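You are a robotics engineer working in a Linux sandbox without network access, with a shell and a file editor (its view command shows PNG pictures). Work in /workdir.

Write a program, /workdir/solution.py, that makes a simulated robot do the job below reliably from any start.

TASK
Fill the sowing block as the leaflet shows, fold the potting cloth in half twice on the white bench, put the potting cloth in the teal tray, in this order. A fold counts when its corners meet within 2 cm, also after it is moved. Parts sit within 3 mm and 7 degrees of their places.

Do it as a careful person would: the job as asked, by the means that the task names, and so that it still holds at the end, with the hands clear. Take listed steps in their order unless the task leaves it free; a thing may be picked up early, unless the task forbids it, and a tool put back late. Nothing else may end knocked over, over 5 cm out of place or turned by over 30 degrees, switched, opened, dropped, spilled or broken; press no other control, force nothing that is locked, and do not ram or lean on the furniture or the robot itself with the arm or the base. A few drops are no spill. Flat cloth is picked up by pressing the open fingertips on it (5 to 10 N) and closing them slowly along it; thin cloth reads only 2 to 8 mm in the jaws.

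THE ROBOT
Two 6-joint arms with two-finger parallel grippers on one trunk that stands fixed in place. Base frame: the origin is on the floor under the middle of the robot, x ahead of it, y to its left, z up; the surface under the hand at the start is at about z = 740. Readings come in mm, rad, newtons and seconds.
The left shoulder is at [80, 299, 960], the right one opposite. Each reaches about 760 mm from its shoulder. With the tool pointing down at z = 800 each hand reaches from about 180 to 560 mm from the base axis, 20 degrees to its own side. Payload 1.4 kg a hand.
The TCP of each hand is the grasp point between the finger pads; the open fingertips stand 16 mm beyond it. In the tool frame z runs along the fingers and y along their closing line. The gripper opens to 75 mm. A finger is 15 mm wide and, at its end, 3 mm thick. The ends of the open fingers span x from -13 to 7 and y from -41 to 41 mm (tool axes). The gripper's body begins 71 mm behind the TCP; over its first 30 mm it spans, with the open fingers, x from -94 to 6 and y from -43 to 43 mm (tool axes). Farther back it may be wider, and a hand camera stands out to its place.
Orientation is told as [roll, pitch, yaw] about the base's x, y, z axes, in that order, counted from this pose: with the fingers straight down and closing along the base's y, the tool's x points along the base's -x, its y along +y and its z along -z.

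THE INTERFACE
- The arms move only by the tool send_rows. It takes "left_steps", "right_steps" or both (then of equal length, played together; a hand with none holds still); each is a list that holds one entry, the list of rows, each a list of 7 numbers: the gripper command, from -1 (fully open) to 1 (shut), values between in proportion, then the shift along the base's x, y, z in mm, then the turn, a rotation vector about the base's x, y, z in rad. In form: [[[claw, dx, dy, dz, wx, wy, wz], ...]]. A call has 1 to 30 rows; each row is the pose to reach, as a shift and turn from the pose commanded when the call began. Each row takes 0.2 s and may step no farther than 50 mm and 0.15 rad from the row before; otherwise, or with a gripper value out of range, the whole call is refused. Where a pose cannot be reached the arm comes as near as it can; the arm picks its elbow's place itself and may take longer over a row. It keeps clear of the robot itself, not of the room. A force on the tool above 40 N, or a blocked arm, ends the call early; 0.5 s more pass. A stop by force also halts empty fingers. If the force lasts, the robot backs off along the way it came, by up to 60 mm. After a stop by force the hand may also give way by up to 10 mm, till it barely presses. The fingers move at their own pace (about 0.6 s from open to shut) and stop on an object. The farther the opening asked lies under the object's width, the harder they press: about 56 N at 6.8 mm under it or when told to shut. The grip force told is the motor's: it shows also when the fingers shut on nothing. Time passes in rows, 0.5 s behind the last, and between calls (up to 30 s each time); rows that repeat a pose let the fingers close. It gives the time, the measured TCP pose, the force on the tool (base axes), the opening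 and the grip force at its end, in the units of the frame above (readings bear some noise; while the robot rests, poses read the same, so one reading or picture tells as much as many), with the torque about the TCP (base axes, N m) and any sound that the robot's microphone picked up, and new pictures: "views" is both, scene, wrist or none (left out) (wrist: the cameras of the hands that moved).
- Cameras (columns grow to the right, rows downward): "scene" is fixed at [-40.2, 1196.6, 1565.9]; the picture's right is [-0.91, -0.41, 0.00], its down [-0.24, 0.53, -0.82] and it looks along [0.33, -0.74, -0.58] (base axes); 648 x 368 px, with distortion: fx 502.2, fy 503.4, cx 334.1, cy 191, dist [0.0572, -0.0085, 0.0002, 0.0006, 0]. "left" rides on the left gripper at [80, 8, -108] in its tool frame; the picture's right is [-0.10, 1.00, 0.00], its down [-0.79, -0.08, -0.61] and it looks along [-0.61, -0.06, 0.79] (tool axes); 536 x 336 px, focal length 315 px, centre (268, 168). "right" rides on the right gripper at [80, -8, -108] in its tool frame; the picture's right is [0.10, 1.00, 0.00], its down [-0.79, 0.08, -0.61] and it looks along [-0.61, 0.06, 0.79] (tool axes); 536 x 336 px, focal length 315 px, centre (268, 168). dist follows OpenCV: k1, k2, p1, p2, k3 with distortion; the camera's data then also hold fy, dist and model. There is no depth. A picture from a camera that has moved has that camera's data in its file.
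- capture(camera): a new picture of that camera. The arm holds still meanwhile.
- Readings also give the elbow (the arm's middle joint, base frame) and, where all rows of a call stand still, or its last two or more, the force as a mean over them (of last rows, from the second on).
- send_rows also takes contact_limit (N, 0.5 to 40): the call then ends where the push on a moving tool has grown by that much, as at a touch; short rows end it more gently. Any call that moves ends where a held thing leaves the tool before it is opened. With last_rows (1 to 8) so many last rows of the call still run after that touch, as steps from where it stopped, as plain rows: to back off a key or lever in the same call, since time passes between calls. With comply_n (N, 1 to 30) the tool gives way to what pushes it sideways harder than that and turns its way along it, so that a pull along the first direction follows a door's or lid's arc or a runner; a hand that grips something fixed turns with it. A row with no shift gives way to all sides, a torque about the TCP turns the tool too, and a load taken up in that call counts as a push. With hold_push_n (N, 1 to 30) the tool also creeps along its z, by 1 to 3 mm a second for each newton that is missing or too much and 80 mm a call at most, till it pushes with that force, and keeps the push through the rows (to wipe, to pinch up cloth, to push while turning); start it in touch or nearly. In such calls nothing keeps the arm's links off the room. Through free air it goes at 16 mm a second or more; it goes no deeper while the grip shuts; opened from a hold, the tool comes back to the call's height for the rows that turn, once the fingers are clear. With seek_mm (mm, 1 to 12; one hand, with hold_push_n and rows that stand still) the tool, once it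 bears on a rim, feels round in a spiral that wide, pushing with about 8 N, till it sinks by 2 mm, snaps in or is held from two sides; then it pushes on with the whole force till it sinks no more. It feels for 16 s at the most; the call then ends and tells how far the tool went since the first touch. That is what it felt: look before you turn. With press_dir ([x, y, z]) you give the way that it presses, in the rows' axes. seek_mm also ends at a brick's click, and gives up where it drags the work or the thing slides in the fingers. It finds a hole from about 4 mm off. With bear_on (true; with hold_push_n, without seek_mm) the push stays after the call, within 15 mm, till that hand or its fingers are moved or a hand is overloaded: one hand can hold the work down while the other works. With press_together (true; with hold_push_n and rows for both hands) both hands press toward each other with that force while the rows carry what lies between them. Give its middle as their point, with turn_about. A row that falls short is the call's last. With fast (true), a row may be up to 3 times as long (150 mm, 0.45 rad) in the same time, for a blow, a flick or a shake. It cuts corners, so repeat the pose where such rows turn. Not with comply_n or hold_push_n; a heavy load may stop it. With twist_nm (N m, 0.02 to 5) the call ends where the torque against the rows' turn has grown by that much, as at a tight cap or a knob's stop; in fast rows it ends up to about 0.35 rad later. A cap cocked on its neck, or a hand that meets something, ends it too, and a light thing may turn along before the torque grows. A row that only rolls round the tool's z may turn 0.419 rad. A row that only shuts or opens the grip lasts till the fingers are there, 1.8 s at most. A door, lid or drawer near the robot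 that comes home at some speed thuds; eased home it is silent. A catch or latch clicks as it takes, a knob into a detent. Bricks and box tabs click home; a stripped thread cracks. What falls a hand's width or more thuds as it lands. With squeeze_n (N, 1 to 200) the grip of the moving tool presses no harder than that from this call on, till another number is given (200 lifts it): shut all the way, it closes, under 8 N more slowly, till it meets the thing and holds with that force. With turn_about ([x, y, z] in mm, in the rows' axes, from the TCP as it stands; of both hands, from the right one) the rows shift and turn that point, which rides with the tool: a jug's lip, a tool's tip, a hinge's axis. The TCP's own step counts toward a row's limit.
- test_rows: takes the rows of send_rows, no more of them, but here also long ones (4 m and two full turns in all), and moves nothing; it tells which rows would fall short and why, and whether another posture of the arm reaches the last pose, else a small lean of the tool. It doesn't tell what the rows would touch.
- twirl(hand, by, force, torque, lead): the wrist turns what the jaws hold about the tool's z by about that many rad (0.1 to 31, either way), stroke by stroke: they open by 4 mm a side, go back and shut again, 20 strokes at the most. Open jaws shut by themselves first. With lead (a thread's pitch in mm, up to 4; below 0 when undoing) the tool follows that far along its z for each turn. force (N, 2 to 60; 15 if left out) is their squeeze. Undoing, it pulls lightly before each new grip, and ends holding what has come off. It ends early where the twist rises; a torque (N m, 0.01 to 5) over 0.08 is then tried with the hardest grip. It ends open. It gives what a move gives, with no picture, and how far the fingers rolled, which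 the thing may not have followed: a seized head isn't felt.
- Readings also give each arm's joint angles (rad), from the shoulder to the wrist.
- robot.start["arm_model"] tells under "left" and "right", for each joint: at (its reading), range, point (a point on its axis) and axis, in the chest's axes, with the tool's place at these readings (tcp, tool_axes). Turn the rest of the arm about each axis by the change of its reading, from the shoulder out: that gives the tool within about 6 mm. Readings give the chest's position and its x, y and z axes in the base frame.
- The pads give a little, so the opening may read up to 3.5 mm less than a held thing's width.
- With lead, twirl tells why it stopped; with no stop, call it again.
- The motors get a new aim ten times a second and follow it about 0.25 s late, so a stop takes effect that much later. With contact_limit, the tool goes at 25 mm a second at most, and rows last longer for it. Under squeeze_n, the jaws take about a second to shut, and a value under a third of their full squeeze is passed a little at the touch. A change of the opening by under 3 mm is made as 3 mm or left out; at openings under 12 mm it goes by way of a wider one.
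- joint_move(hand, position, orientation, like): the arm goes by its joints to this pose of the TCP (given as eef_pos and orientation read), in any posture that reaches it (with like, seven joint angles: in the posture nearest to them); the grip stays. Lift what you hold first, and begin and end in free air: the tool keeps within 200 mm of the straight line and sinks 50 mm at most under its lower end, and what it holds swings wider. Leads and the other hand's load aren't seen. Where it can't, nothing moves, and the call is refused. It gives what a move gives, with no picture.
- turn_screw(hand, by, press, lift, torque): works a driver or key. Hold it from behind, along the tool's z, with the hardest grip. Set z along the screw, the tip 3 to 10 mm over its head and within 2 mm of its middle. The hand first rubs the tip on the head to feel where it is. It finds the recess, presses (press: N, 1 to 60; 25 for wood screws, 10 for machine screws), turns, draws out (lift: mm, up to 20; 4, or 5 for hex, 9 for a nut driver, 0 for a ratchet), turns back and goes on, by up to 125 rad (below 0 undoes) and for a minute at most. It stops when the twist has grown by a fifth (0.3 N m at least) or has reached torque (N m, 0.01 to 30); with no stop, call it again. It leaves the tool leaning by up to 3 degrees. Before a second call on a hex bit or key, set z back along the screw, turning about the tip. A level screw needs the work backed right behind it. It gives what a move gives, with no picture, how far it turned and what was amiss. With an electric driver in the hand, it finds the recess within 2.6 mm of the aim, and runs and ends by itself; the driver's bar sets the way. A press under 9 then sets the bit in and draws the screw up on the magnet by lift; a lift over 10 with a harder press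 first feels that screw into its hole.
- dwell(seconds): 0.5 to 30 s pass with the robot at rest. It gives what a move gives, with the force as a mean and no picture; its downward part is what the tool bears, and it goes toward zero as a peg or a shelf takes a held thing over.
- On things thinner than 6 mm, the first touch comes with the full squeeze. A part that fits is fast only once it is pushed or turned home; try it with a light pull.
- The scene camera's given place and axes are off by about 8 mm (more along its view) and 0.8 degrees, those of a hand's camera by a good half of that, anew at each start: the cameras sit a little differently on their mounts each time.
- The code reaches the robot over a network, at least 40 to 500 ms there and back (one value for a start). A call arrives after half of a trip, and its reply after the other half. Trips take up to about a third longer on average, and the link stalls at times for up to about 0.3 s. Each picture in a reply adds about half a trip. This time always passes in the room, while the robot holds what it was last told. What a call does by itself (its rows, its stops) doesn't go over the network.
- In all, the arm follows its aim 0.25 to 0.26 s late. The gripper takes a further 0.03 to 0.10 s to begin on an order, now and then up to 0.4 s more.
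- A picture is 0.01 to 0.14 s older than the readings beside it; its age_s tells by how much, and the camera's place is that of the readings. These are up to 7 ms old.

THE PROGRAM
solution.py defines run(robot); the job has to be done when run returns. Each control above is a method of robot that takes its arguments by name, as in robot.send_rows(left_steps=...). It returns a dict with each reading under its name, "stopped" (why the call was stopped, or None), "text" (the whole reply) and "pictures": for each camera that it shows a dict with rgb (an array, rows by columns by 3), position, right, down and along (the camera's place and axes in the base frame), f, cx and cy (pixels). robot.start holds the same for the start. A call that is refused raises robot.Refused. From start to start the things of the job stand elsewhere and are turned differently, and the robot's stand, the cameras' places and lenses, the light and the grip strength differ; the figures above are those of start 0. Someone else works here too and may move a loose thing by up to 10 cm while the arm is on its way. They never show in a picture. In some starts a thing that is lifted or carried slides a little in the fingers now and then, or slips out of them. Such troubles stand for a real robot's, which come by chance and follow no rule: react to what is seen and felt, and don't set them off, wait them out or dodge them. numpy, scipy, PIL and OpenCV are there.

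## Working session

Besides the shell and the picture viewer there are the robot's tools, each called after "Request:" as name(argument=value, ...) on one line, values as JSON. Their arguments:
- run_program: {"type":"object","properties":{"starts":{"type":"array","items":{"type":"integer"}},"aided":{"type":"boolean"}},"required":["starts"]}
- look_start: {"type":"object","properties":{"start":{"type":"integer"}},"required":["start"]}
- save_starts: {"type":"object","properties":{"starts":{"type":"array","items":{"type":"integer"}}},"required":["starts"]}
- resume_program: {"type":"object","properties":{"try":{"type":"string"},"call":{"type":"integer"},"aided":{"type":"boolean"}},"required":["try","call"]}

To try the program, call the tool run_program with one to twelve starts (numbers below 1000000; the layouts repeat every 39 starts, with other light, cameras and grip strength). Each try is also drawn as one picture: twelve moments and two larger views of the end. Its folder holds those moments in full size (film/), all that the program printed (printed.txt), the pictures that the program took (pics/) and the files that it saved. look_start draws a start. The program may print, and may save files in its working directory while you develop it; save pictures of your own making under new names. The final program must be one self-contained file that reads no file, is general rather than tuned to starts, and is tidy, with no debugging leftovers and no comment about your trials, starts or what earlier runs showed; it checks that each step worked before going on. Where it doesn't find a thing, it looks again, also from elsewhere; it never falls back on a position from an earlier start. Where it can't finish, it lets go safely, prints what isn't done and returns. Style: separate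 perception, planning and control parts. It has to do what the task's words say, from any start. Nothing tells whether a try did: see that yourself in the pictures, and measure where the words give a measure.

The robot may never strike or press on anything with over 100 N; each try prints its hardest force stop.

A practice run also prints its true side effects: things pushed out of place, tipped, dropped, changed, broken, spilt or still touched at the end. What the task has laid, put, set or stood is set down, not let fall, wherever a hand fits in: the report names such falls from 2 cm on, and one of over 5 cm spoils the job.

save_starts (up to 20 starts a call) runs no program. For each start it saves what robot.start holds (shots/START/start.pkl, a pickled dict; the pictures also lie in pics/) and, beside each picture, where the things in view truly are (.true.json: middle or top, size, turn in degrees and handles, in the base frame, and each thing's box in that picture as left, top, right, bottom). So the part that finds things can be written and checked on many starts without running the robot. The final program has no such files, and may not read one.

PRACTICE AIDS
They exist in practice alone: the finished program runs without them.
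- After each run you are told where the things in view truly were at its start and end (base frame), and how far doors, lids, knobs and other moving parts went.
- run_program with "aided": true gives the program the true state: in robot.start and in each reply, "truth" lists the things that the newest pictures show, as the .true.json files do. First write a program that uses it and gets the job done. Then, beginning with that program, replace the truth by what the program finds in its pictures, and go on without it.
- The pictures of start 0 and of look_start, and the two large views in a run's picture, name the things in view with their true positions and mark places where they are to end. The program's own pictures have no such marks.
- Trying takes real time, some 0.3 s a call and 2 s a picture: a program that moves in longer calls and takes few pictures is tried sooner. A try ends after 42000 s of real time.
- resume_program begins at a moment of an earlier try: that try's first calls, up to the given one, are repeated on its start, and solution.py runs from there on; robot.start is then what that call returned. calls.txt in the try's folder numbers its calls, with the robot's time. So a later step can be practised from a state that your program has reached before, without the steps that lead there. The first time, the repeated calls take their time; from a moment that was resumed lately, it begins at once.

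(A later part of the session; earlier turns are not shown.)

View /workdir/view/a.png

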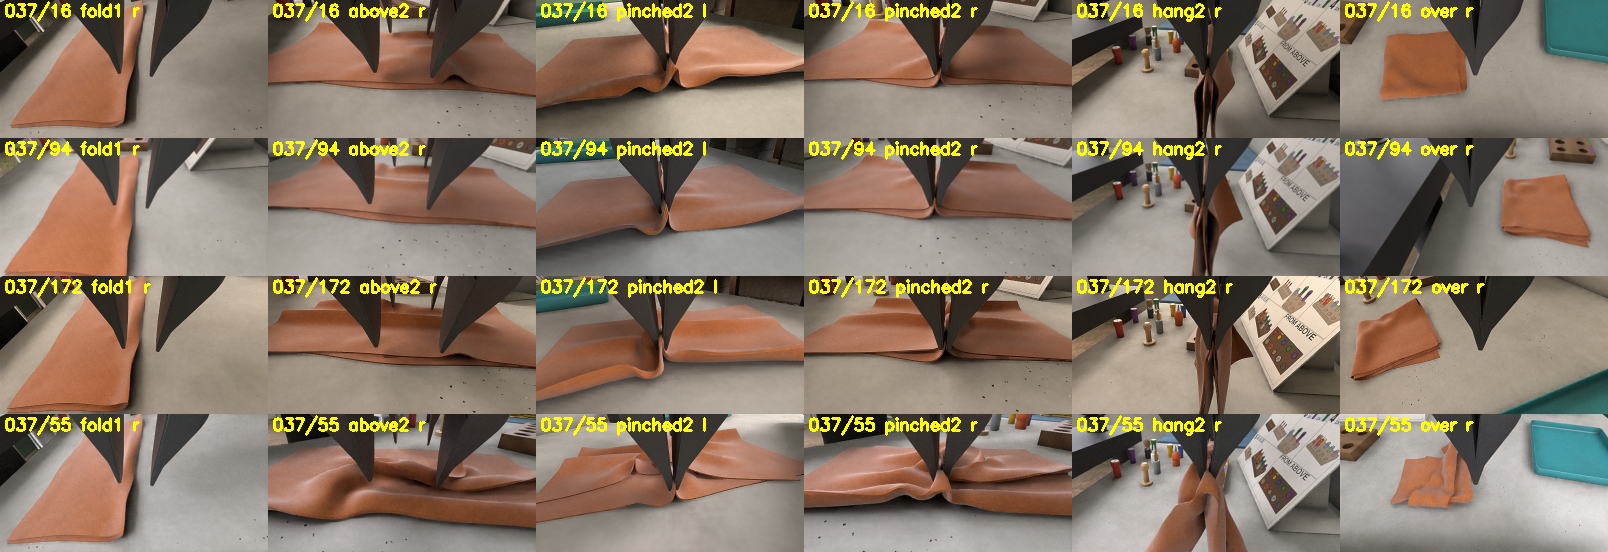

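```bash
cd /workdir && ls . src dev && wc -l src/* && cat dev/cx.py
```

```text
.:
__pycache__
dev
pics
runs
shots
solution.py
src
start0
view

dev:
_kin_part.py
build.sh
calib.pkl
cals.py
clothlib.py
common.py
cx.py
devhead.py
e1.py
e2.py
e3.py
e4.py
e5.py
e6.py
e7.py
errmodel.py
explib.py
explib2.py
finger.pkl
fitblock.py
fitfinger.py
fitprof.py
kin.py
lg.sh
lib.py
log.txt
mkcal.py
off.py
pic.py
shots.py
show.py
sights.pkl
t1.py
t10.py
t11.py
t12.py
t13.py
t14.py
t15.py
t16.py
t17.py
t18.py
t19.py
t2.py
t20.py
t21.py
t22.py
t23.py
t24.py
t25.py
t26.py
t27.py
t28.py
t29.py
t3.py
t30.py
t31.py
t32.py
t33.py
t34.py
t35.py
t36.py
t37.py
t38.py
t4.py
t5.py
t6.py
t7.py
t8.py
t9.py
tags.py
tr.sh
tt.py
x1.py
x2.py
x3.py
x4.py
x5.py
x6.py
x7.py

src:
00_head.py
10_things.py
12_parts.py
20_see.py
25_seeparts.py
40_plan.py
44_grasps.py
60_control.py
70_survey.py
74_fill.py
  152 src/00_head.py
   96 src/10_things.py
   90 src/12_parts.py
  315 src/20_see.py
  111 src/25_seeparts.py
  113 src/40_plan.py
  161 src/44_grasps.py
  145 src/60_control.py
  197 src/70_survey.py
  172 src/74_fill.py
 1552 total
# cloth experiment helpers (truth based)
TILTS=np.arange(-24,49,4)*DEG
TIPS=grid_of([-5.2,5.9],[-4,4],[16])
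def tip_pose(tip,axes):
    low=(TIPS-[0,0,16])@np.swapaxes(axes,-1,-2)
    return pose_of(tip-axes[...,2]*16-low[...,2].min(-1)[...,None]*UP,axes)
def cost_of(arm,poses,gap=20):
    q=arm.rig.joints_for(poses)
    return 100*~reachable(arm.kinematics,q)+2*soft(q[...,2],.75,.36)+20*soft(body_clearance(arm.kinematics,q,gap),12,0)+soft(q[...,3],1.62,1.72)
def tilted(arm,tips,base,axis,liked=0.0,first=None,gap=20):
    tips=np.array(tips,float); poses=tip_pose(tips[:,None],rot(TILTS[:,None]*axis)@base)
    cost=np.abs(TILTS-np.reshape(liked,(-1,1)))+cost_of(arm,poses,gap)
    ch=np.abs(TILTS[:,None]-TILTS); ch=.5*ch+30*(ch>9*DEG)
    tot=cost[0]+(0 if first is None else 30*(np.abs(TILTS-first)>9*DEG)); back=[]
    for c in cost[1:]:
        m=tot[None]+ch; back.append(m.argmin(1)); tot=m.min(1)+c
    k=[tot.argmin()]
    for b in back[::-1]: k.append(b[k[-1]])
    k=k[::-1]; tot.min()>25 and say('   tilts',arm.side,(TILTS[k]/DEG).round().astype(int).tolist(),'cost',round(tot.min(),1))
    if tot.min()>100: raise Failure('unreachable')
    return poses[np.arange(len(tips)),k],TILTS[k[-1]]
STIFF=np.array([80,80,80,12,12,12.])
def bearing(arm,q,force):
    h=lambda q:apply(arm.kinematics.forward(q),[0,0,16])[...,2]
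    return -force*(h(q[...,None,:]+np.eye(6)*1e-4)-h(q)[...,None])/1e-4/1000/STIFF
def tip_of(arm): return apply(arm.pose,[0,0,16])
def dense(pts,step):
    pts=np.array(pts,float); return np.concatenate([np.linspace(a,b,int(np.linalg.norm(b[...,:3]-a[...,:3],axis=-1).max()/step)+2)[1:] for a,b in zip(pts,pts[1:])])
class X:
    def __init__(s,robot): s.robot,s.W=begin(robot); s.B=s.W.body; s.L,s.R=s.B.arms; s.base={}; s.angles=(); s.roll=0; s.shut=0; s.opts={}; s.tip={}; s.tilt={}
    def shot(s,tag,*arms,quiet=False):
        s.B.read(s.robot.dwell(seconds=.5)); s.robot.capture(camera='scene'); n=_CLOCK[0]
        for a in arms: s.robot.capture(camera=a.side)
        t=s.robot.T['potting cloth']; C=np.roll(t['own_corners'],s.roll,0); s.top=t['top_z']-740
        quiet or say('SHOT',tag,n,' '.join('%d,%d,%d'%tuple(c-[0,0,740]) for c in C),'top',int(s.top),'g',s.L.gap,s.R.gap); return C
    def go(s,way,axis,step=15,**k):
        """way: arm -> [(tip, liked tilt)]"""
        arms=list(way); pts=dense(np.stack([[np.r_[s.tip[a],s.tilt[a]],*[np.r_[p,t*DEG] for p,t in way[a]]] for a in arms],1),step); P={}
        for i,a in enumerate(arms): P[a],s.tilt[a]=tilted(a,pts[:,i,:3],s.base[a],axis,pts[:,i,3],s.tilt[a]); s.tip[a]=pts[-1,i,:3]
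        return s.B.follow_all(P,45,**k)
    def above(s,spots,yaws,gap,h=110,liked=0):
        P={}; gap=gap if isinstance(gap,dict) else {a:gap for a in spots}
        for a,p in spots.items():
            p=np.r_[p[:2],741]; axes=tool_pose(np.zeros(3),yaws[a],TILTS)[:,:3,:3]; poses=tip_pose((p+np.linspace(h,0,5)[:,None]*UP)[:,None],axes)
            c=cost_of(a,poses,gap[a]).max(0)+np.abs(TILTS-liked*DEG); k=c.argmin(); P[a]=poses[:,k]; s.base[a]=axes[k]; s.tip[a]=p; s.tilt[a]=0
            if abs(TILTS[k]/DEG-liked)>3: say('  lean',a.side,round(TILTS[k]/DEG),round(c[k],1))
            if c[k]>50: raise Failure('unreachable')
        s.B.play({a:high_way(a.kinematics,a.wanted,a.rig.joints_for(P[a][0])) for a in P},gap)
        s.B.follow_all({a:[*P[a][1:-1],shifted(P[a][-1],10*UP)] for a in P},18,rest=1)
        for a in P: s.B.settle(a,shifted(P[a][-1],10*UP),[0,0,16],1.0,4)
        return {a:P[a][-1] for a in P}
    def press(s,P,force):
        s.B.follow_all({a:[P[a]] for a in P},6,touching=True); s.q={a:a.wanted for a in P}
        s.B.play({a:s.q[a]+np.linspace(0,1,int(force/3)+2)[1:,None]*bearing(a,s.q[a],force) for a in P},rest=2,touching=True)
    def level(s,P,force,angles=(-4,-2,0,2,4,0)):
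        def lean(a,t): c=apply(P[a],[0,0,16]); return pose_of(c,rot(t*unit(np.cross(P[a][:3,1],UP))))@pose_of(-c)@P[a]
        def go(T):
            s.q={a:a.rig.joints_for(lean(a,T[a])) for a in P}; s.B.play({a:np.linspace(a.wanted,s.q[a]+bearing(a,s.q[a],force),4)[1:] for a in P},rest=2,touching=True)
        rec={a:[] for a in P}
        for t in angles:
            go({a:t*DEG for a in P})
            for a in P: rec[a].append((np.arcsin(a.pose[2,1]),tip_of(a)[2]-apply(P[a],[0,0,16])[2]))
        eps={}
        for a in P:
            r=np.array(rec[a]); lo,hi=r[r[:,0].argmin()],r[r[:,0].argmax()]; eps[a]=(lo[0]+hi[0])/2-(hi[1]-lo[1])/(a.gap+2.4)
            say('  V',a.side[0],' '.join('%.1f:%.1f'%(t/DEG,h) for t,h in r)*(len(r)>2),'eps',round(eps[a]/DEG,1))
        go(eps); P.update({a:lean(a,eps[a]) for a in P})
    def ease(s,P,force): s.B.play({a:s.q[a]+np.linspace(1,0,int(force/4)+2)[1:,None]*bearing(a,s.q[a],force) for a in P},touching=True)
    def pinch(s,P,force=12,lift=10,rate=7,check=True):
        s.press(P,force); s.angles and s.level(P,force,s.angles); f=[a.force.round().tolist() for a in P]; z=[(tip_of(a)-apply(P[a],[0,0,16])).round().tolist() for a in P]; lv=[round(np.arcsin(a.pose[2,1])/DEG,1) for a in P]
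        for _ in range(4):
            n=max(1,int((min(a.opening for a in P)-s.shut)/rate))
            if s.B.play({a:np.tile(s.q[a]+bearing(a,s.q[a],force),(n,1)) for a in P},{a:s.shut for a in P},rest=3,touching=True,**s.opts): break
            s.B.play({a:np.linspace(a.wanted,s.q[a]+bearing(a,s.q[a],force),5)[1:] for a in P},{a:a.gap for a in P},rest=1,touching=True); say('  again at',[a.gap for a in P])
        g=[a.gap for a in P]; z2=[(tip_of(a)-apply(P[a],[0,0,16])).round().tolist() for a in P]
        if lift:
            s.ease(P,force); s.B.follow_all({a:[shifted(P[a],lift*UP)] for a in P},8,touching=True,rest=1)
            for a in P: s.tip[a]=s.tip[a]+lift*UP
        say('  pinch f',str([z,z2]).replace('.0','').replace(' ',''),'lv',*lv,'gap',*g)
        if check and not all(a.gap>.7 for a in P): s.shot('missed',*P); raise Failure('missed')
    def release(s,arms,gap=25,back=35):
        s.B.play({a:a.wanted[None] for a in arms},{a:gap for a in arms},rest=1,touching=True)
        s.B.follow_all({a:[a.goal@pose_of([0,0,-back]),shifted(a.goal@pose_of([0,0,-back]),80*UP)] for a in arms},12)
    def overview(s,tag,c):
        q=s.W.lookouts[s.R].covering(np.r_[c[:2],741]+level_shifts(120,30),0.,1)[0]
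        s.W.park(s.L); s.B.travel(s.R,q,0.); return s.shot(tag,s.R)
def spread(C): return np.linalg.norm(C[:,None]-C,axis=2).max().round()
def flat(C): return C*[1,1,0]+741*UP
def spin(x,c,turn,to,press=6,gap=75,arm=None,along=0.0):
    a=arm or x.R; x.W.park(x.L if a is x.R else x.R); yaw=along
    P=x.above({a:c},{a:yaw},gap)[a]; D={a:P}; x.press(D,press); P=D[a]; f=a.force
    way=np.array([pose_of(c+(to-c)*s,about(2,turn*s))@pose_of(-c)@P for s in np.linspace(0,1,int(max(abs(turn)/.08,np.linalg.norm(to-c)/8))+2)[1:]]); q=a.rig.joints_for(way)
    x.B.play({a:q+bearing(a,q,press)},rest=1,touching=True); cost_of(a,way,gap).max()>5 and say('  spin cost',cost_of(a,way,gap).max().round(1))
    x.q={a:q[-1]}; x.ease([a],press); x.B.follow(a,[shifted(a.goal,110*UP)],15); return x.shot('spun',a)
def pairs(C): return np.linalg.norm(C[[0,1]]-C[[3,2]],axis=1).round()
def lift_fold(x,tag,c,ex,half,gaps,length,tau,to,theta=0,endtilt=36,force=12,skim=50,slope=37,tail=20,zend=8,stretch=0,seq=0,rate=7):
    L,R=x.L,x.R; sg={L:1,R:-1}; ey=np.cross(UP,ex); gap=dict(zip((L,R),gaps))
    P=x.above({a:c+sg[a]*ey*half for a in sg},{a:heading(-sg[a]*ey) for a in sg},gap,liked=tau)
    if seq: x.pinch({R:P[R]},force,lift=seq,rate=rate); x.shot('first'+tag,L); x.pinch({L:P[L]},force,rate=rate)
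    else: x.pinch(P,force,rate=rate)
    C=x.shot('pinched'+tag,L,R); say('   legs',[round((C[i]-c)@ex) for i in range(4)])
    ell=length-max(gaps)/2; half+=stretch; dz={a:(max(gaps)-gap[a])/2 for a in sg}; high=ell+45
    x.go({a:[(c+sg[a]*ey*half+(high+dz[a])*UP,0)] for a in sg},-ey)
    end=np.r_[to,741]; turn=theta*DEG-heading(ex); fx=about(2,turn)@ex; fy=np.cross(UP,fx); top=c+high*UP; run=tail+(ell-25-22)/np.tan(slope*DEG)
    x.B.follow_all({a:[pose_of(top,about(2,turn*s))@pose_of(-top)@a.goal for s in np.linspace(0,1,7)[1:]] for a in sg},12)
    for a in sg: x.base[a]=about(2,turn)@x.base[a]; x.tip[a]=top+sg[a]*fy*half+dz[a]*UP
    at=lambda pts:{a:[(end+fx*(px-dz[a]*(pz<40))+sg[a]*fy*half+(pz+dz[a]*(pz>40))*UP,t) for px,pz,t in pts] for a in sg}
    x.go(at([(run+skim+30,high,0)]),-fy); x.shot('hang'+tag,R)
    x.go(at([(run+skim+30,ell+10,0),(run+skim,ell-20,4),(run,ell-25,12),(tail,22,endtilt),(0,zend,endtilt)]),-fy); C=x.shot('laid'+tag,L,R); x.frame=(end,fx,fy); return C
def frame_of(C): C=flat(C); ey=unit(C[0]+C[3]-C[1]-C[2]); return C.mean(0),np.cross(ey,UP),ey
def tray_frame(x):
    t=x.robot.T['teal tray']; d=about(2,(t['yaw']+np.arange(4)*90)*DEG)[...,0]; k=(d@unit(np.array([.15,-1,0]))).argmax()
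    return np.r_[t['top'][:2],741],d[k],t['size'][k%2]/2
def transfer(x,g,d,high=65,gap=62,force=10,lam=28):
    """g: where the inner finger goes; d: toward the fold edge"""
    R=x.R; mid,td,half=tray_frame(x); P=x.above({R:g+d*gap/2},{R:heading(d)+90*DEG},gap); x.press(P,force); n=int(gap/7)
    q=R.rig.joints_for(shifted(P[R],-d*np.linspace(0,gap/2,n+1)[1:,None]))
    x.B.play({R:q+bearing(R,q,force)},{R:0},rest=3,touching=True) or x.B.play({R:R.wanted[None]},{R:0},rest=2,touching=True)
    x.q={R:q[-1]}; x.ease(P,force); C=x.shot('gripped',R); say('RESULT gripped',spread(C),R.gap); x.tip[R]=g; ax=np.cross(UP,d)
    x.go({R:[(g+d*15+high*UP,lam)]},ax); x.shot('lifted',R)
    x.go({R:[(mid-td*(half-30)+high*UP,lam)]},ax); x.shot('rim',R)
    x.go({R:[(mid+td*25+high*UP,lam)]},ax); x.shot('over',R)
    x.go({R:[(mid+td*(half-42)+30*UP,lam),(mid+td*(half-38)+12*UP,lam)]},ax); C=x.shot('in',R); say('RESULT in',spread(C))
    x.release([R],30); C=x.overview('tray',mid); say('RESULT3',spread(C),'corner at',((C.mean(0)-mid)@td).round(),half)
def leaned(axes,d,lam): return rot(np.asarray(lam)[...,None]*np.cross(UP,d))@axes
def on_inner(g,d,axes,gap,thick):
    """tool poses with the inner finger's tip on g, thick above the bench"""
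    sg=np.sign((axes[...,1]*d).sum(-1)); tip=axes[...,2]*16-axes[...,1]*(sg*(np.asarray(gap)/2))[...,None]
    low=np.minimum(axes[...,2,0]*-5.2,axes[...,2,0]*5.9)
    return pose_of(np.r_[g[:2],740+thick]-tip-low[...,None]*UP,axes)
def straddle(x,a,g,d,gap,force=10,thick=3,yaw=None,liked=0,probe=True,rate=5,maxlean=15):
    yaw=heading(d)-90*DEG*np.sign(d[1]) if yaw is None else yaw
    lam=lambda w:np.minimum(np.arcsin(np.minimum(thick/(np.asarray(w)+2.4),1)),maxlean*DEG)
    axes=tool_pose(np.zeros(3),yaw,TILTS)[:,:3,:3]; P=on_inner(g,d,leaned(axes,d,lam(gap)),gap,thick); high=shifted(P,110*UP)
    c=np.maximum(cost_of(a,P,gap),cost_of(a,high,gap))+np.abs(TILTS-liked*DEG); k=c.argmin(); base=axes[k]; P=P[k]
    if c[k]>50: raise Failure('unreachable')
    x.B.travel(a,a.rig.joints_for(high[k]),gap); x.B.follow(a,[shifted(P,10*UP)],18,rest=1); x.B.settle(a,shifted(P,10*UP),[0,0,16],1.0,4)
    D={a:P}; x.press(D,force)
    if probe:
        c0=apply(P,[0,0,16]); rec=[]
        for t in (-4,-2,0,2,4,0):
            q=a.rig.joints_for(pose_of(c0,rot(t*DEG*np.cross(UP,d)))@pose_of(-c0)@P); x.B.play({a:np.linspace(a.wanted,q+bearing(a,q,force),4)[1:]},rest=2,touching=True)
            rec.append('%.1f:%.1f'%(np.arcsin(-a.pose[2,1]*np.sign(a.pose[:3,1]@d))/DEG,tip_of(a)[2]-740))
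        say('  V',a.side[0],*rec)
    n=int(gap/rate); w=np.linspace(gap,0,n+1)[1:]; Q=on_inner(g,d,leaned(base,d,lam(w)),w,thick); q=a.rig.joints_for(Q); way=q+bearing(a,q,force)
    for _ in range(4):
        if x.B.play({a:way},{a:0},rest=3,touching=True): break
        left=max(1,int(a.gap/rate)); say('  again at',a.gap); x.B.play({a:np.linspace(a.wanted,way[-left],4)[1:]},{a:a.gap},touching=True); way=way[-left:]
    x.q={a:q[-1]}; x.ease(D,force); say('  straddle',a.side[0],'tilt',round(TILTS[k]/DEG),'gap',a.gap,(tip_of(a)-g).round()); x.base[a]=base; x.tilt[a]=0; x.tip[a]=np.r_[g[:2],741]
def relean(x,leans,ds,up):
    P={}
    for a,l in leans.items(): x.tip[a]=np.r_[x.tip[a][:2],741+up[a]]; P[a]=[tip_pose(x.tip[a],leaned(x.base[a],ds[a],l*DEG))]
    x.B.follow_all(P,8,rest=1)
def edge_fold(x,tag,e,ex,length,to,inset=(25,40),gaps=(38,56),width=175,first='R',thick=3,force=10,endtilt=20,skim=50,slope=37,tail=20,zend=12,lean=14,stretch=0,maxlean=15):
    """e: middle of the open edge, which is on the left"""
    L,R=x.L,x.R; ey=np.cross(UP,ex); d={L:ey,R:-ey}; g={L:e-ey*inset[0],R:e-ey*(width-inset[1])}; gap=dict(zip((L,R),gaps)); A,Bq=(R,L) if first=='R' else (L,R)
    x.W.park(Bq); straddle(x,A,g[A],d[A],gap[A],force,thick,maxlean=maxlean); relean(x,{A:30},d,{A:10}); x.shot('first'+tag,A,quiet=True)
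    straddle(x,Bq,g[Bq],d[Bq],gap[Bq],force,thick,maxlean=maxlean); relean(x,{A:lean,Bq:lean},d,{A:20,Bq:20}); x.shot('pinched'+tag,L,R)
    for a in d: x.base[a]=leaned(x.base[a],d[a],lean*DEG)
    c=(g[L]+g[R])/2; half=np.linalg.norm(g[L]-g[R])/2+stretch; sg={L:1,R:-1}; ell=length-10; high=ell+40
    x.go({a:[(c+d[a]*half+high*UP,0)] for a in sg},-ey)
    end=np.r_[to,741]; turn=-heading(ex); fx=about(2,turn)@ex; fy=np.cross(UP,fx); top=c+high*UP; run=tail+(ell-25-22)/np.tan(slope*DEG)
    x.B.follow_all({a:[pose_of(top,about(2,turn*s))@pose_of(-top)@a.goal for s in np.linspace(0,1,7)[1:]] for a in sg},12)
    for a in sg: x.base[a]=about(2,turn)@x.base[a]; x.tip[a]=top+sg[a]*fy*half
    at=lambda pts:{a:[(end+fx*px+sg[a]*fy*half+pz*UP,t) for px,pz,t in pts] for a in sg}
    x.go(at([(run+skim+30,high,0)]),-fy); x.shot('hang'+tag,L,R)
    x.go(at([(run+skim+30,ell+10,0),(run+skim,ell-20,4),(run,ell-25,8),(tail,24,endtilt),(0,zend,endtilt)]),-fy); C=x.shot('laid'+tag,L,R); x.frame=(end,fx,fy); return C

FARM={16:(309.1,319.4),55:(306.4,332.4),94:(301.1,256.2),133:(279.7,277.1),172:(293.9,264.8),211:(303.7,253.7),250:(324.6,272.0)}
def number(x): return next((k for k,v in FARM.items() if np.abs(np.array(x.robot.start['left_eef_pos'][:2])-v).max()<1.5),x.W.number)
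def edge_at(x,arm,p,d,z=742,span=60):
    """distance from p along d to the cloth's edge"""
    x.W.park(x.L if arm is x.R else x.R); p=np.r_[p[:2],z]
    q=x.W.lookouts[arm].covering(p+level_shifts(40,10),75.,1)[0]; x.B.travel(arm,q,75.); v=x.B.look(arm); t=np.arange(-span,span,.5)
    px=v.project(p+t[:,None,None]*d+np.arange(-15,16,5)[:,None]*np.cross(UP,d)); m=soft(sample(v.red,px),.05,.38).mean(1); mark(v,'edge',pts=[p+d*(m.sum()*.5-span)])
    return m.sum()*.5-span
def roll_tube(x,p,d,delta,z=7):
    a=x.R; P=x.above({a:p},{a:heading(-d)},75)[a]; P=shifted(P,(z-1)*UP); x.B.follow(a,[P],4,rest=1); x.B.follow(a,[shifted(P,d*delta)],3,rest=2); say('  rolled',(tip_of(a)-p).round())
    x.B.follow(a,[shifted(a.goal,110*UP)],15); return x.shot('rolled',a)
def squeeze_in(x,c,ex,apart,by,force=15):
    ey=np.cross(UP,ex); sg={x.L:1,x.R:-1}
    P=x.above({a:c+sg[a]*ey*apart for a in sg},{a:heading(-sg[a]*ey) for a in sg},75,liked=24); x.press(P,force)
    q={a:a.rig.joints_for(shifted(P[a],-sg[a]*ey*np.linspace(0,by,6)[1:,None])) for a in P}; x.B.play({a:q[a]+bearing(a,q[a],force) for a in P},rest=1,touching=True)
    x.q={a:q[a][-1] for a in P}; x.ease(P,force); x.B.follow_all({a:[shifted(a.goal,110*UP)] for a in P},15); return x.shot('arched',x.R)
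def fold(x,tag,g,gaps,length,tau,to,way=-1,endtilt=36,force=12,skim=50,slope=37,tail=20,zend=8,rate=7,stretch=0):
    """g: grip points of left and right"""
    L,R=x.L,x.R; sg={L:1,R:-1}; c=(g[0]+g[1])/2; half=np.linalg.norm(g[0]-g[1])/2; ey=unit(g[0]-g[1]); ex=np.cross(ey,UP); gap=dict(zip((L,R),gaps))
    P=x.above({a:c+sg[a]*ey*half for a in sg},{a:heading(-sg[a]*ey) for a in sg},gap,liked=tau); x.shot('above'+tag,L,R,quiet=False); x.pinch(P,force,rate=rate); x.shot('pinched'+tag,L,R)
    ell=length-24; high=ell+45; half+=stretch
    x.go({a:[(c+sg[a]*ey*half+high*UP,0)] for a in sg},-ey)
    end=np.r_[to,741]; turn=-heading(ex); fx=about(2,turn)@ex; fy=np.cross(UP,fx); top=c+high*UP; run=tail+(ell-25-22)/np.tan(slope*DEG)
    x.B.follow_all({a:[pose_of(top,about(2,turn*s))@pose_of(-top)@a.goal for s in np.linspace(0,1,7)[1:]] for a in sg},12)
    for a in sg: x.base[a]=about(2,turn)@x.base[a]; x.tip[a]=top+sg[a]*fy*half
    at=lambda pts:{a:[(end-way*fx*px+sg[a]*fy*half+pz*UP,-way*t) for px,pz,t in pts] for a in sg}
    x.go(at([(run+skim+10,high,0)]),-fy); x.shot('hang'+tag,R)
    x.go(at([(run+skim+10,ell+10,0),(run+skim,ell-20,4),(run,ell-25,12),(tail,22,endtilt),(0,zend,endtilt)]),-fy); say('  end tilts',[round(x.tilt[a]/DEG) for a in sg]); return x.shot('laid'+tag,L,R)
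```

```bash
cd /workdir && cat dev/x6.py dev/devhead.py dev/build.sh && cat src/00_head.py src/60_control.py
```

```text
V={16:dict(),55:dict(spin=-1),94:dict(xe=505,gaps=(48,48),tin=20),133:dict(gaps=(44,56),bin=7,force=12),172:dict(gaps=(52,60),tin=24),211:dict(spin=-1,xe=505)}
def run(robot):
    x=X(robot); v=dict(V[number(x)]); say(v); y=-85; edge=x.robot.T['white bench']['top'][0]-345; X1=max(edge+35,285); L,R=x.L,x.R; s=v.pop('spin',1)
    def res(C): c,ex,ey=frame_of(C); say('RESULT1',np.round([(C[0]-C[3])@ex,(C[0]-C[3])@ey,(C[1]-C[2])@ex,(C[1]-C[2])@ey]),round(heading(ex)/DEG)); return c,ex,ey
    try:
        c,ex,ey=frame_of(x.shot('start')); c=c-ey*7; fold(x,'1',[c+ey*132,c-ey*132],(48,48),171,12,[v.pop('xe',455),y],way=1); x.release([x.L,x.R]); c,ex,ey=res(x.shot('fold1',x.R))
        v.setdefault('force',15); mid=np.array([max(edge+165,380),y,741])
        for k in range(2):
            c,ex,ey=res(spin(x,c+ex*84,s*90*DEG-heading(ex),mid,along=10*DEG-(30*DEG if s>0 else -50*DEG)*(k==0),press=10))
            if abs(heading(ex)-s*90*DEG)<7*DEG: break
        e=edge_at(x,R if s>0 else L,c,-ex); t=165+edge_at(x,L if s>0 else R,c+ex*165,ex,750); say('  open edge',e,'tube',t)
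        g=[c-ex*(e-v.pop('bin',10)),c+ex*(t-v.pop('tin',30))-ey*6]; gaps=v.pop('gaps',(48,56))
        C=fold(x,'2',g[::-s],gaps[::-s],162,28,[max(X1,310),y],**v)
        x.release([L,R]); C=x.shot('fold2',L,R); say('RESULT2',spread(C)); x.overview('over',C.mean(0)-[80,-80*s,0])
    except Exception: say('FAILED',traceback.format_exc()[-300:]); x.shot('end',x.R)
import pickle, time, traceback
_TXT=open('log.txt','w'); _CLOCK=[0,0]; LIMIT=[1300]
def say(*a): print(f'[{_CLOCK[0]} {_CLOCK[1]:.0f}s]',*a,file=_TXT,flush=True)
np.set_printoptions(precision=2,suppress=True,linewidth=200)
class Recorder:
    def __init__(s,robot):
        s.robot=robot; s.start=robot.start; s.Refused=robot.Refused; s.f=open('log.pkl','wb'); pickle.dump(('start',{},robot.start),s.f); s.T={}; s.note(robot.start)
    def note(s,r):
        for t in r.get('truth',[]): s.T.setdefault(t['name'],{}).update(t)
    def __getattr__(s,n):
        def call(**k):
            r=getattr(s.robot,n)(**k); pickle.dump((n,k,r),s.f); s.f.flush(); _CLOCK[0]+=1; _CLOCK[1]=r.get('time_s',_CLOCK[1]); s.note(r); s.last=r
            if _CLOCK[1]>LIMIT[0]: LIMIT[0]=1e9; raise TimeoutError('dev limit')
            if r.get('stopped') or (n=='send_rows' and 'out of reach' in r['text']): say('STOP',r['stopped'] or [l[:5]+l[l.find('(row'):] for l in r['text'].split(chr(10)) if 'out of reach' in l])
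            return r
        return call
def mark(view,tag,outline=None,pose=None,usable=None,pts=()):
    im=(view.edges**2-8).clip(0,255)
    if usable is not None: im[usable<.5]=im[usable<.5]*[1,.75,1]+[20,0,20]
    im=im.clip(0,255).astype(np.uint8)
    if outline is not None: pts=apply(pose,outline(apply(np.linalg.inv(pose),view.camera[:3,3]))[0])
    for u in (view.project(np.array(pts))+.5 if len(pts) else ()):
        if 0<=u[0]<im.shape[1] and 0<=u[1]<im.shape[0]: im[int(u[1]),int(u[0])]=(0,255,255)
    cv2.imwrite(f'm{_CLOCK[0]:04d}_{tag}.jpg',np.ascontiguousarray(im[::-1,::-1,::-1]),[1,92])
#!/bin/bash
# build.sh [experiment.py] : dev build with recorder;  build.sh final : tidy build
cd /workdir
if [ "$1" = final ]; then cat src/*.py | grep -v '# DEV$' > solution.py; else
cat src/*.py dev/devhead.py > dev/lib.py
if [ -n "$1" ]; then (cd dev; cat lib.py cals.py "$@") > solution.py; else cat dev/lib.py dev/devrun.py > solution.py; fi; fi
python3 -m py_compile solution.py
"""Fill the sowing block, fold the potting cloth twice and put it in the teal tray.

Lengths are in mm and angles in rad. Poses are 4x4 matrices, in the base frame unless said otherwise.
The file runs from geometry and the models of the things through perception, planning and control to the job.
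"""
import itertools
from dataclasses import dataclass

import cv2
import numpy as np
from scipy.optimize import least_squares
from scipy.spatial.transform import Rotation

DEG = np.pi / 180
UP = np.array([0.0, 0.0, 1.0])


class Failure(Exception):
    """A step that did not work."""


# ======================================================================================================
# Geometry
# ======================================================================================================

def rot(vector):
    return Rotation.from_rotvec(vector).as_matrix()


def rotvec(matrix):
    return Rotation.from_matrix(matrix).as_rotvec()


def unit(vectors):
    return vectors / np.maximum(np.linalg.norm(vectors, axis=-1, keepdims=True), 1e-9)


def wrap(angle):
    return (angle + np.pi) % (2 * np.pi) - np.pi


def heading(vector):
    return np.arctan2(vector[..., 1], vector[..., 0])


def grid_of(*axes):
    """All combinations of the values on the axes, one to a row."""
    return np.stack(np.meshgrid(*axes, indexing="ij"), -1).reshape(-1, len(axes)).astype(float)


def about(axis, angles):
    """Turns about a coordinate axis, for one angle or an array of them."""
    i, j = (axis + 1) % 3, (axis + 2) % 3
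    turns = np.zeros(np.shape(angles) + (3, 3))
    turns[..., axis, axis] = 1
    turns[..., i, i] = turns[..., j, j] = np.cos(angles)
    turns[..., j, i] = np.sin(angles)
    turns[..., i, j] = -np.sin(angles)
    return turns


def pose_of(position, axes=np.eye(3)):
    position = np.asarray(position, float)
    pose = np.zeros(np.broadcast_shapes(position.shape[:-1], axes.shape[:-2]) + (4, 4))
    pose[..., :3, :3], pose[..., :3, 3], pose[..., 3, 3] = axes, position, 1
    return pose


def apply(pose, points):
    """Points given in the pose's frame, in the outer frame; a stack of poses gives a stack of points."""
    points = np.asarray(points, float)
    origin = pose[..., :3, 3] if points.ndim == 1 else pose[..., None, :3, 3]
    return points @ np.swapaxes(pose[..., :3, :3], -1, -2) + origin


def nudged(pose, twist):
    """The pose shifted by twist[:3] and turned about its own origin by twist[3:], in outer axes."""
    return pose_of(pose[..., :3, 3] + twist[..., :3], rot(twist[..., 3:]) @ pose[..., :3, :3])


def twist_between(start, end):
    turn = end[..., :3, :3] @ np.swapaxes(start[..., :3, :3], -1, -2)
    return np.concatenate([end[..., :3, 3] - start[..., :3, 3], rotvec(turn)], -1)


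def shifted(pose, shift):
    return pose_of(pose[..., :3, 3] + shift, pose[..., :3, :3])


def tool_pose(position, yaw=0.0, tilt=0.0, lean=0.0):
    """Fingers down and closing across the yaw; tilt points them ahead, lean to the left."""
    return pose_of(position, about(2, yaw) @ about(0, lean) @ about(1, np.pi - np.asarray(tilt)))


def poses_between(start, end, step, turn=0.11):
    """Evenly spaced poses after start up to end."""
    twist = twist_between(start, end)
    size = np.linalg.norm(twist.reshape(-1, 2, 3), axis=2) / [step, turn]
    return np.array([nudged(start, twist * share) for share in np.linspace(0, 1, int(size.max()) + 2)[1:]])


class Kinematics:
    """An arm as heading, shoulder, elbow, wrist pitch, wrist swing and roll; works on stacks of poses."""

    LIMITS = np.array([[-2.4, 2.4], [-1.45, 1.95], [0.36, 2.7], [-1.2, 1.72], [-1.45, 1.45], [-1.93, 1.93]])

    def __init__(self, start, side):
        model = start["arm_model"][side]
        points, axes = np.array(model["point"]), np.array(model["axis"])
        wrist = points[5] + axes[5] * ((points[6] - points[5]) @ axes[5])
        self.base = np.array(start["chest position"]) + [points[0, 0], points[0, 1], points[1, 2]]
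        self.setback = np.linalg.norm((points[1] - points[0])[:2])
        self.links = np.linalg.norm([points[3] - points[1], points[4] - points[3], wrist - points[4]], axis=1)
        self.hand = np.array(model["tool_axes"]) @ (model["tcp"] - wrist)

    def chain(self, joints):
        """The places of shoulder, elbow, wrist pitch joint and wrist centre."""
        pitch = np.cumsum(joints[..., 1:4], -1)
        zero = np.zeros_like(pitch[..., :1])
        out = self.setback + np.cumsum(np.concatenate([zero, self.links * np.sin(pitch)], -1), -1)
        up = np.cumsum(np.concatenate([zero, self.links * np.cos(pitch)], -1), -1)
        return self.base + np.stack([out * np.cos(joints[..., :1]), out * np.sin(joints[..., :1]), up], -1)

    def forward(self, joints):
        axes = (about(2, joints[..., 0]) @ about(1, joints[..., 1:4].sum(-1))
                @ about(0, joints[..., 4]) @ about(2, joints[..., 5]))
        return pose_of(self.chain(joints)[..., 3, :] + axes @ self.hand, axes)

    def inverse(self, pose):
        wrist = apply(pose, -self.hand) - self.base
        bearing = heading(wrist)
        axes = about(2, -bearing) @ pose[..., :3, :3]
        pitch = np.arctan2(axes[..., 0, 2], axes[..., 2, 2]) % (2 * np.pi)
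        swing = -np.arcsin(np.clip(axes[..., 1, 2], -1, 1))
        roll = np.arctan2(axes[..., 1, 0], axes[..., 1, 1])
        upper, fore, last = self.links
        out = np.hypot(wrist[..., 0], wrist[..., 1]) - self.setback - last * np.sin(pitch)
        up = wrist[..., 2] - last * np.cos(pitch)
        elbow = np.arccos(np.clip((out**2 + up**2 - upper**2 - fore**2) / (2 * upper * fore), -1, 1))
        shoulder = np.arctan2(out, up) - np.arctan2(fore * np.sin(elbow), upper + fore * np.cos(elbow))
        return np.stack([bearing, shoulder, elbow, pitch - shoulder - elbow, swing, roll], -1)

    def levers(self, joints):
        """How hard the hand's weight turns each joint, in units of a 300 mm lever."""
        pose, chain = self.forward(joints), self.chain(joints)
        arms = apply(pose, [-44.0, 0.0, -130.0])[..., None, :] - chain
        plane = about(2, joints[..., 0])
        swing_axis = (plane @ about(1, joints[..., 1:4].sum(-1)))[..., 0]
        axes = np.stack([plane[..., 1]] * 3 + [swing_axis], -2)
        levers = np.zeros(joints.shape)
        levers[..., 1:5] = (np.cross(arms, -UP) * axes).sum(-1) / 300
        return levers


# ======================================================================================================
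# Control
# ======================================================================================================

class Arm:
    """One arm's readings and commands. The command leads the wanted joints by the lag that friction causes.

    The load is a list of hulls in the tool frame.
    """

    FRICTION = np.array([1.5, 4.0, 2.0, 0.7, 1.0, 1.2]) / 1000

    def __init__(self, start, side):
        self.side, self.rig = side, Rig(start, side)
        self.kinematics = self.rig.kinematics
        self.touching = True
        self.read(start)
        self.take_stock()
        self.opening, self.load = self.gap, []

    def read(self, reply):
        self.joints = self.kinematics.inverse(read_pose(reply, self.side))
        self.gap = reply[self.side + "_finger_gap"]
        self.force = np.array(reply[self.side + "_contact_force"])
        if not self.touching:
            self.lag = self.command - self.joints

    def take_stock(self):
        """Go on from where the arm stands, as the robot does after a call that ended early."""
        self.command, self.lag, self.drift = self.joints, np.zeros(6), np.zeros(6)

    @property
    def pose(self):
        return self.rig.tool(self.joints)

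    @property
    def wanted(self):
        return self.command - self.lag

    @property
    def goal(self):
        return self.rig.tool(self.wanted)

    def rows(self, commands, gaps):
        origin = self.kinematics.forward(self.command)
        return [[float(np.clip(1 - 2 * gap / Hand.OPEN, -1, 1)), *map(float, twist_between(origin, pose))]
                for pose, gap in zip(self.kinematics.forward(commands), gaps)]


class Body:
    """Moves the arms and takes their pictures."""

    def __init__(self, robot):
        self.robot = robot
        self.left, self.right = self.arms = Arm(robot.start, "left"), Arm(robot.start, "right")

    def read(self, reply):
        for arm in self.arms:
            arm.read(reply)
        return reply

    def play(self, ways, gaps=None, rest=0, touching=False, **options):
        """Lead arms through wanted joint values while their fingers go evenly to new gaps.

        Tells whether all rows ran. In free air the lag is measured anew at the end.
        """
        count = max(len(way) for way in ways.values())
        tracks = {}
        for arm, way in ways.items():
            way = np.r_[way, np.repeat(way[-1:], count + rest - len(way), 0)]
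            ahead = way[np.minimum(np.arange(len(way)) + 1, len(way) - 1)] - np.r_[[arm.wanted], way[:-1]]
            lags = []
            for step in ahead:
                drift = np.where(np.abs(step) > 0.0004, np.sign(step), arm.drift)
                arm.lag, arm.drift = arm.lag + arm.FRICTION * (drift - arm.drift), drift
                lags.append(arm.lag)
            gap = (gaps or {}).get(arm, arm.opening)
            tracks[arm] = way + lags, np.interp(np.arange(1, len(way) + 1), [0, count], [arm.opening, gap])
        for first in range(0, count + rest, 30):
            part = {arm: (commands[first:first + 30], widths[first:first + 30]) for arm, (commands, widths) in tracks.items()}
            steps = {arm.side + "_steps": [arm.rows(*part[arm])] for arm in part}
            reply = self.robot.send_rows(views="none", **steps, **options)
            for arm, (commands, widths) in part.items():
                arm.command, arm.opening, arm.touching = commands[-1], widths[-1], touching
            self.read(reply)
            if reply["stopped"] or "out of reach" in reply["text"]:
                for arm in part:
                    arm.take_stock()
                return False
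        return True

    def allows(self, arm, poses):
        """Whether the robot finds these tool poses within its reach and clear of itself."""
        rows = arm.rows(arm.rig.joints_for(poses), [arm.opening] * len(poses))
        return "short" not in self.robot.test_rows(**{arm.side + "_steps": [rows]})["text"]

    def follow_all(self, courses, step=30.0, gaps=None, **options):
        """Move tools in straight lines through equally many poses each, in step with each other."""
        stops = np.array([[arm.goal, *poses] for arm, poses in courses.items()])
        lines = np.concatenate([poses_between(stops[:, k], stops[:, k + 1], step) for k in range(stops.shape[1] - 1)])
        return self.play({arm: arm.rig.joints_for(lines[:, k]) for k, arm in enumerate(courses)}, gaps, **options)

    def follow(self, arm, poses, step=30.0, **options):
        return self.follow_all({arm: poses}, step, **options)

    def travel(self, arm, joints, gap=None):
        """Go from one raised posture to another."""
        if np.abs(joints - arm.wanted).max() < 0.02 and gap in (None, arm.opening):
            return True
        return self.play({arm: high_way(arm.kinematics, arm.wanted, joints, arm.load)}, None if gap is None else {arm: gap}, rest=1)

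    def settle(self, arm, pose, point, across=0.6, upright=2.0, tries=6):
        """Correct the arm till a point that rides with the tool is where the pose puts it; tells whether it is.

        Small level misses are left to the wrist, whose friction throws the tool off least.
        """
        for _ in range(tries):
            miss = apply(arm.pose, point) - apply(pose, point)
            say('   settle',miss,twist_between(pose,arm.pose)[3:]/DEG)  # DEV
            if np.hypot(*miss[:2]) < across and abs(miss[2]) < upright:
                return True
            steps = np.eye(6)[3:5] * 0.001
            slopes = (apply(arm.rig.tool(arm.joints + steps), point) - apply(arm.pose, point)).T
            turns = np.linalg.solve(slopes[:2], -0.85 * miss[:2])
            if abs(miss[2] + slopes[2] @ turns) < upright and np.abs(turns).max() < 25:
                self.play({arm: (arm.wanted + turns @ steps)[None]}, rest=1)
            else:
                self.follow(arm, [nudged(arm.pose, 0.8 * twist_between(arm.pose, pose))], 3.0, rest=1)
        return False

    def grip(self, arm, gap, force=200):
        """Open or shut the fingers, and tell the gap that they reach."""
        self.play({arm: arm.wanted[None]}, {arm: gap}, rest=1, touching=True, squeeze_n=force)
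        return arm.gap

    def look(self, arm):
        """A picture taken at rest."""
        for _ in range(3):
            before = arm.pose
            self.read(self.robot.dwell(seconds=0.5))
            if np.abs(twist_between(before, arm.pose) * [1, 1, 1, 150, 150, 150]).max() < 1.0:
                break
        return View(self.robot.capture(camera=arm.side)["pictures"][arm.side], arm.rig, arm.joints, arm.gap, arm.load)
```

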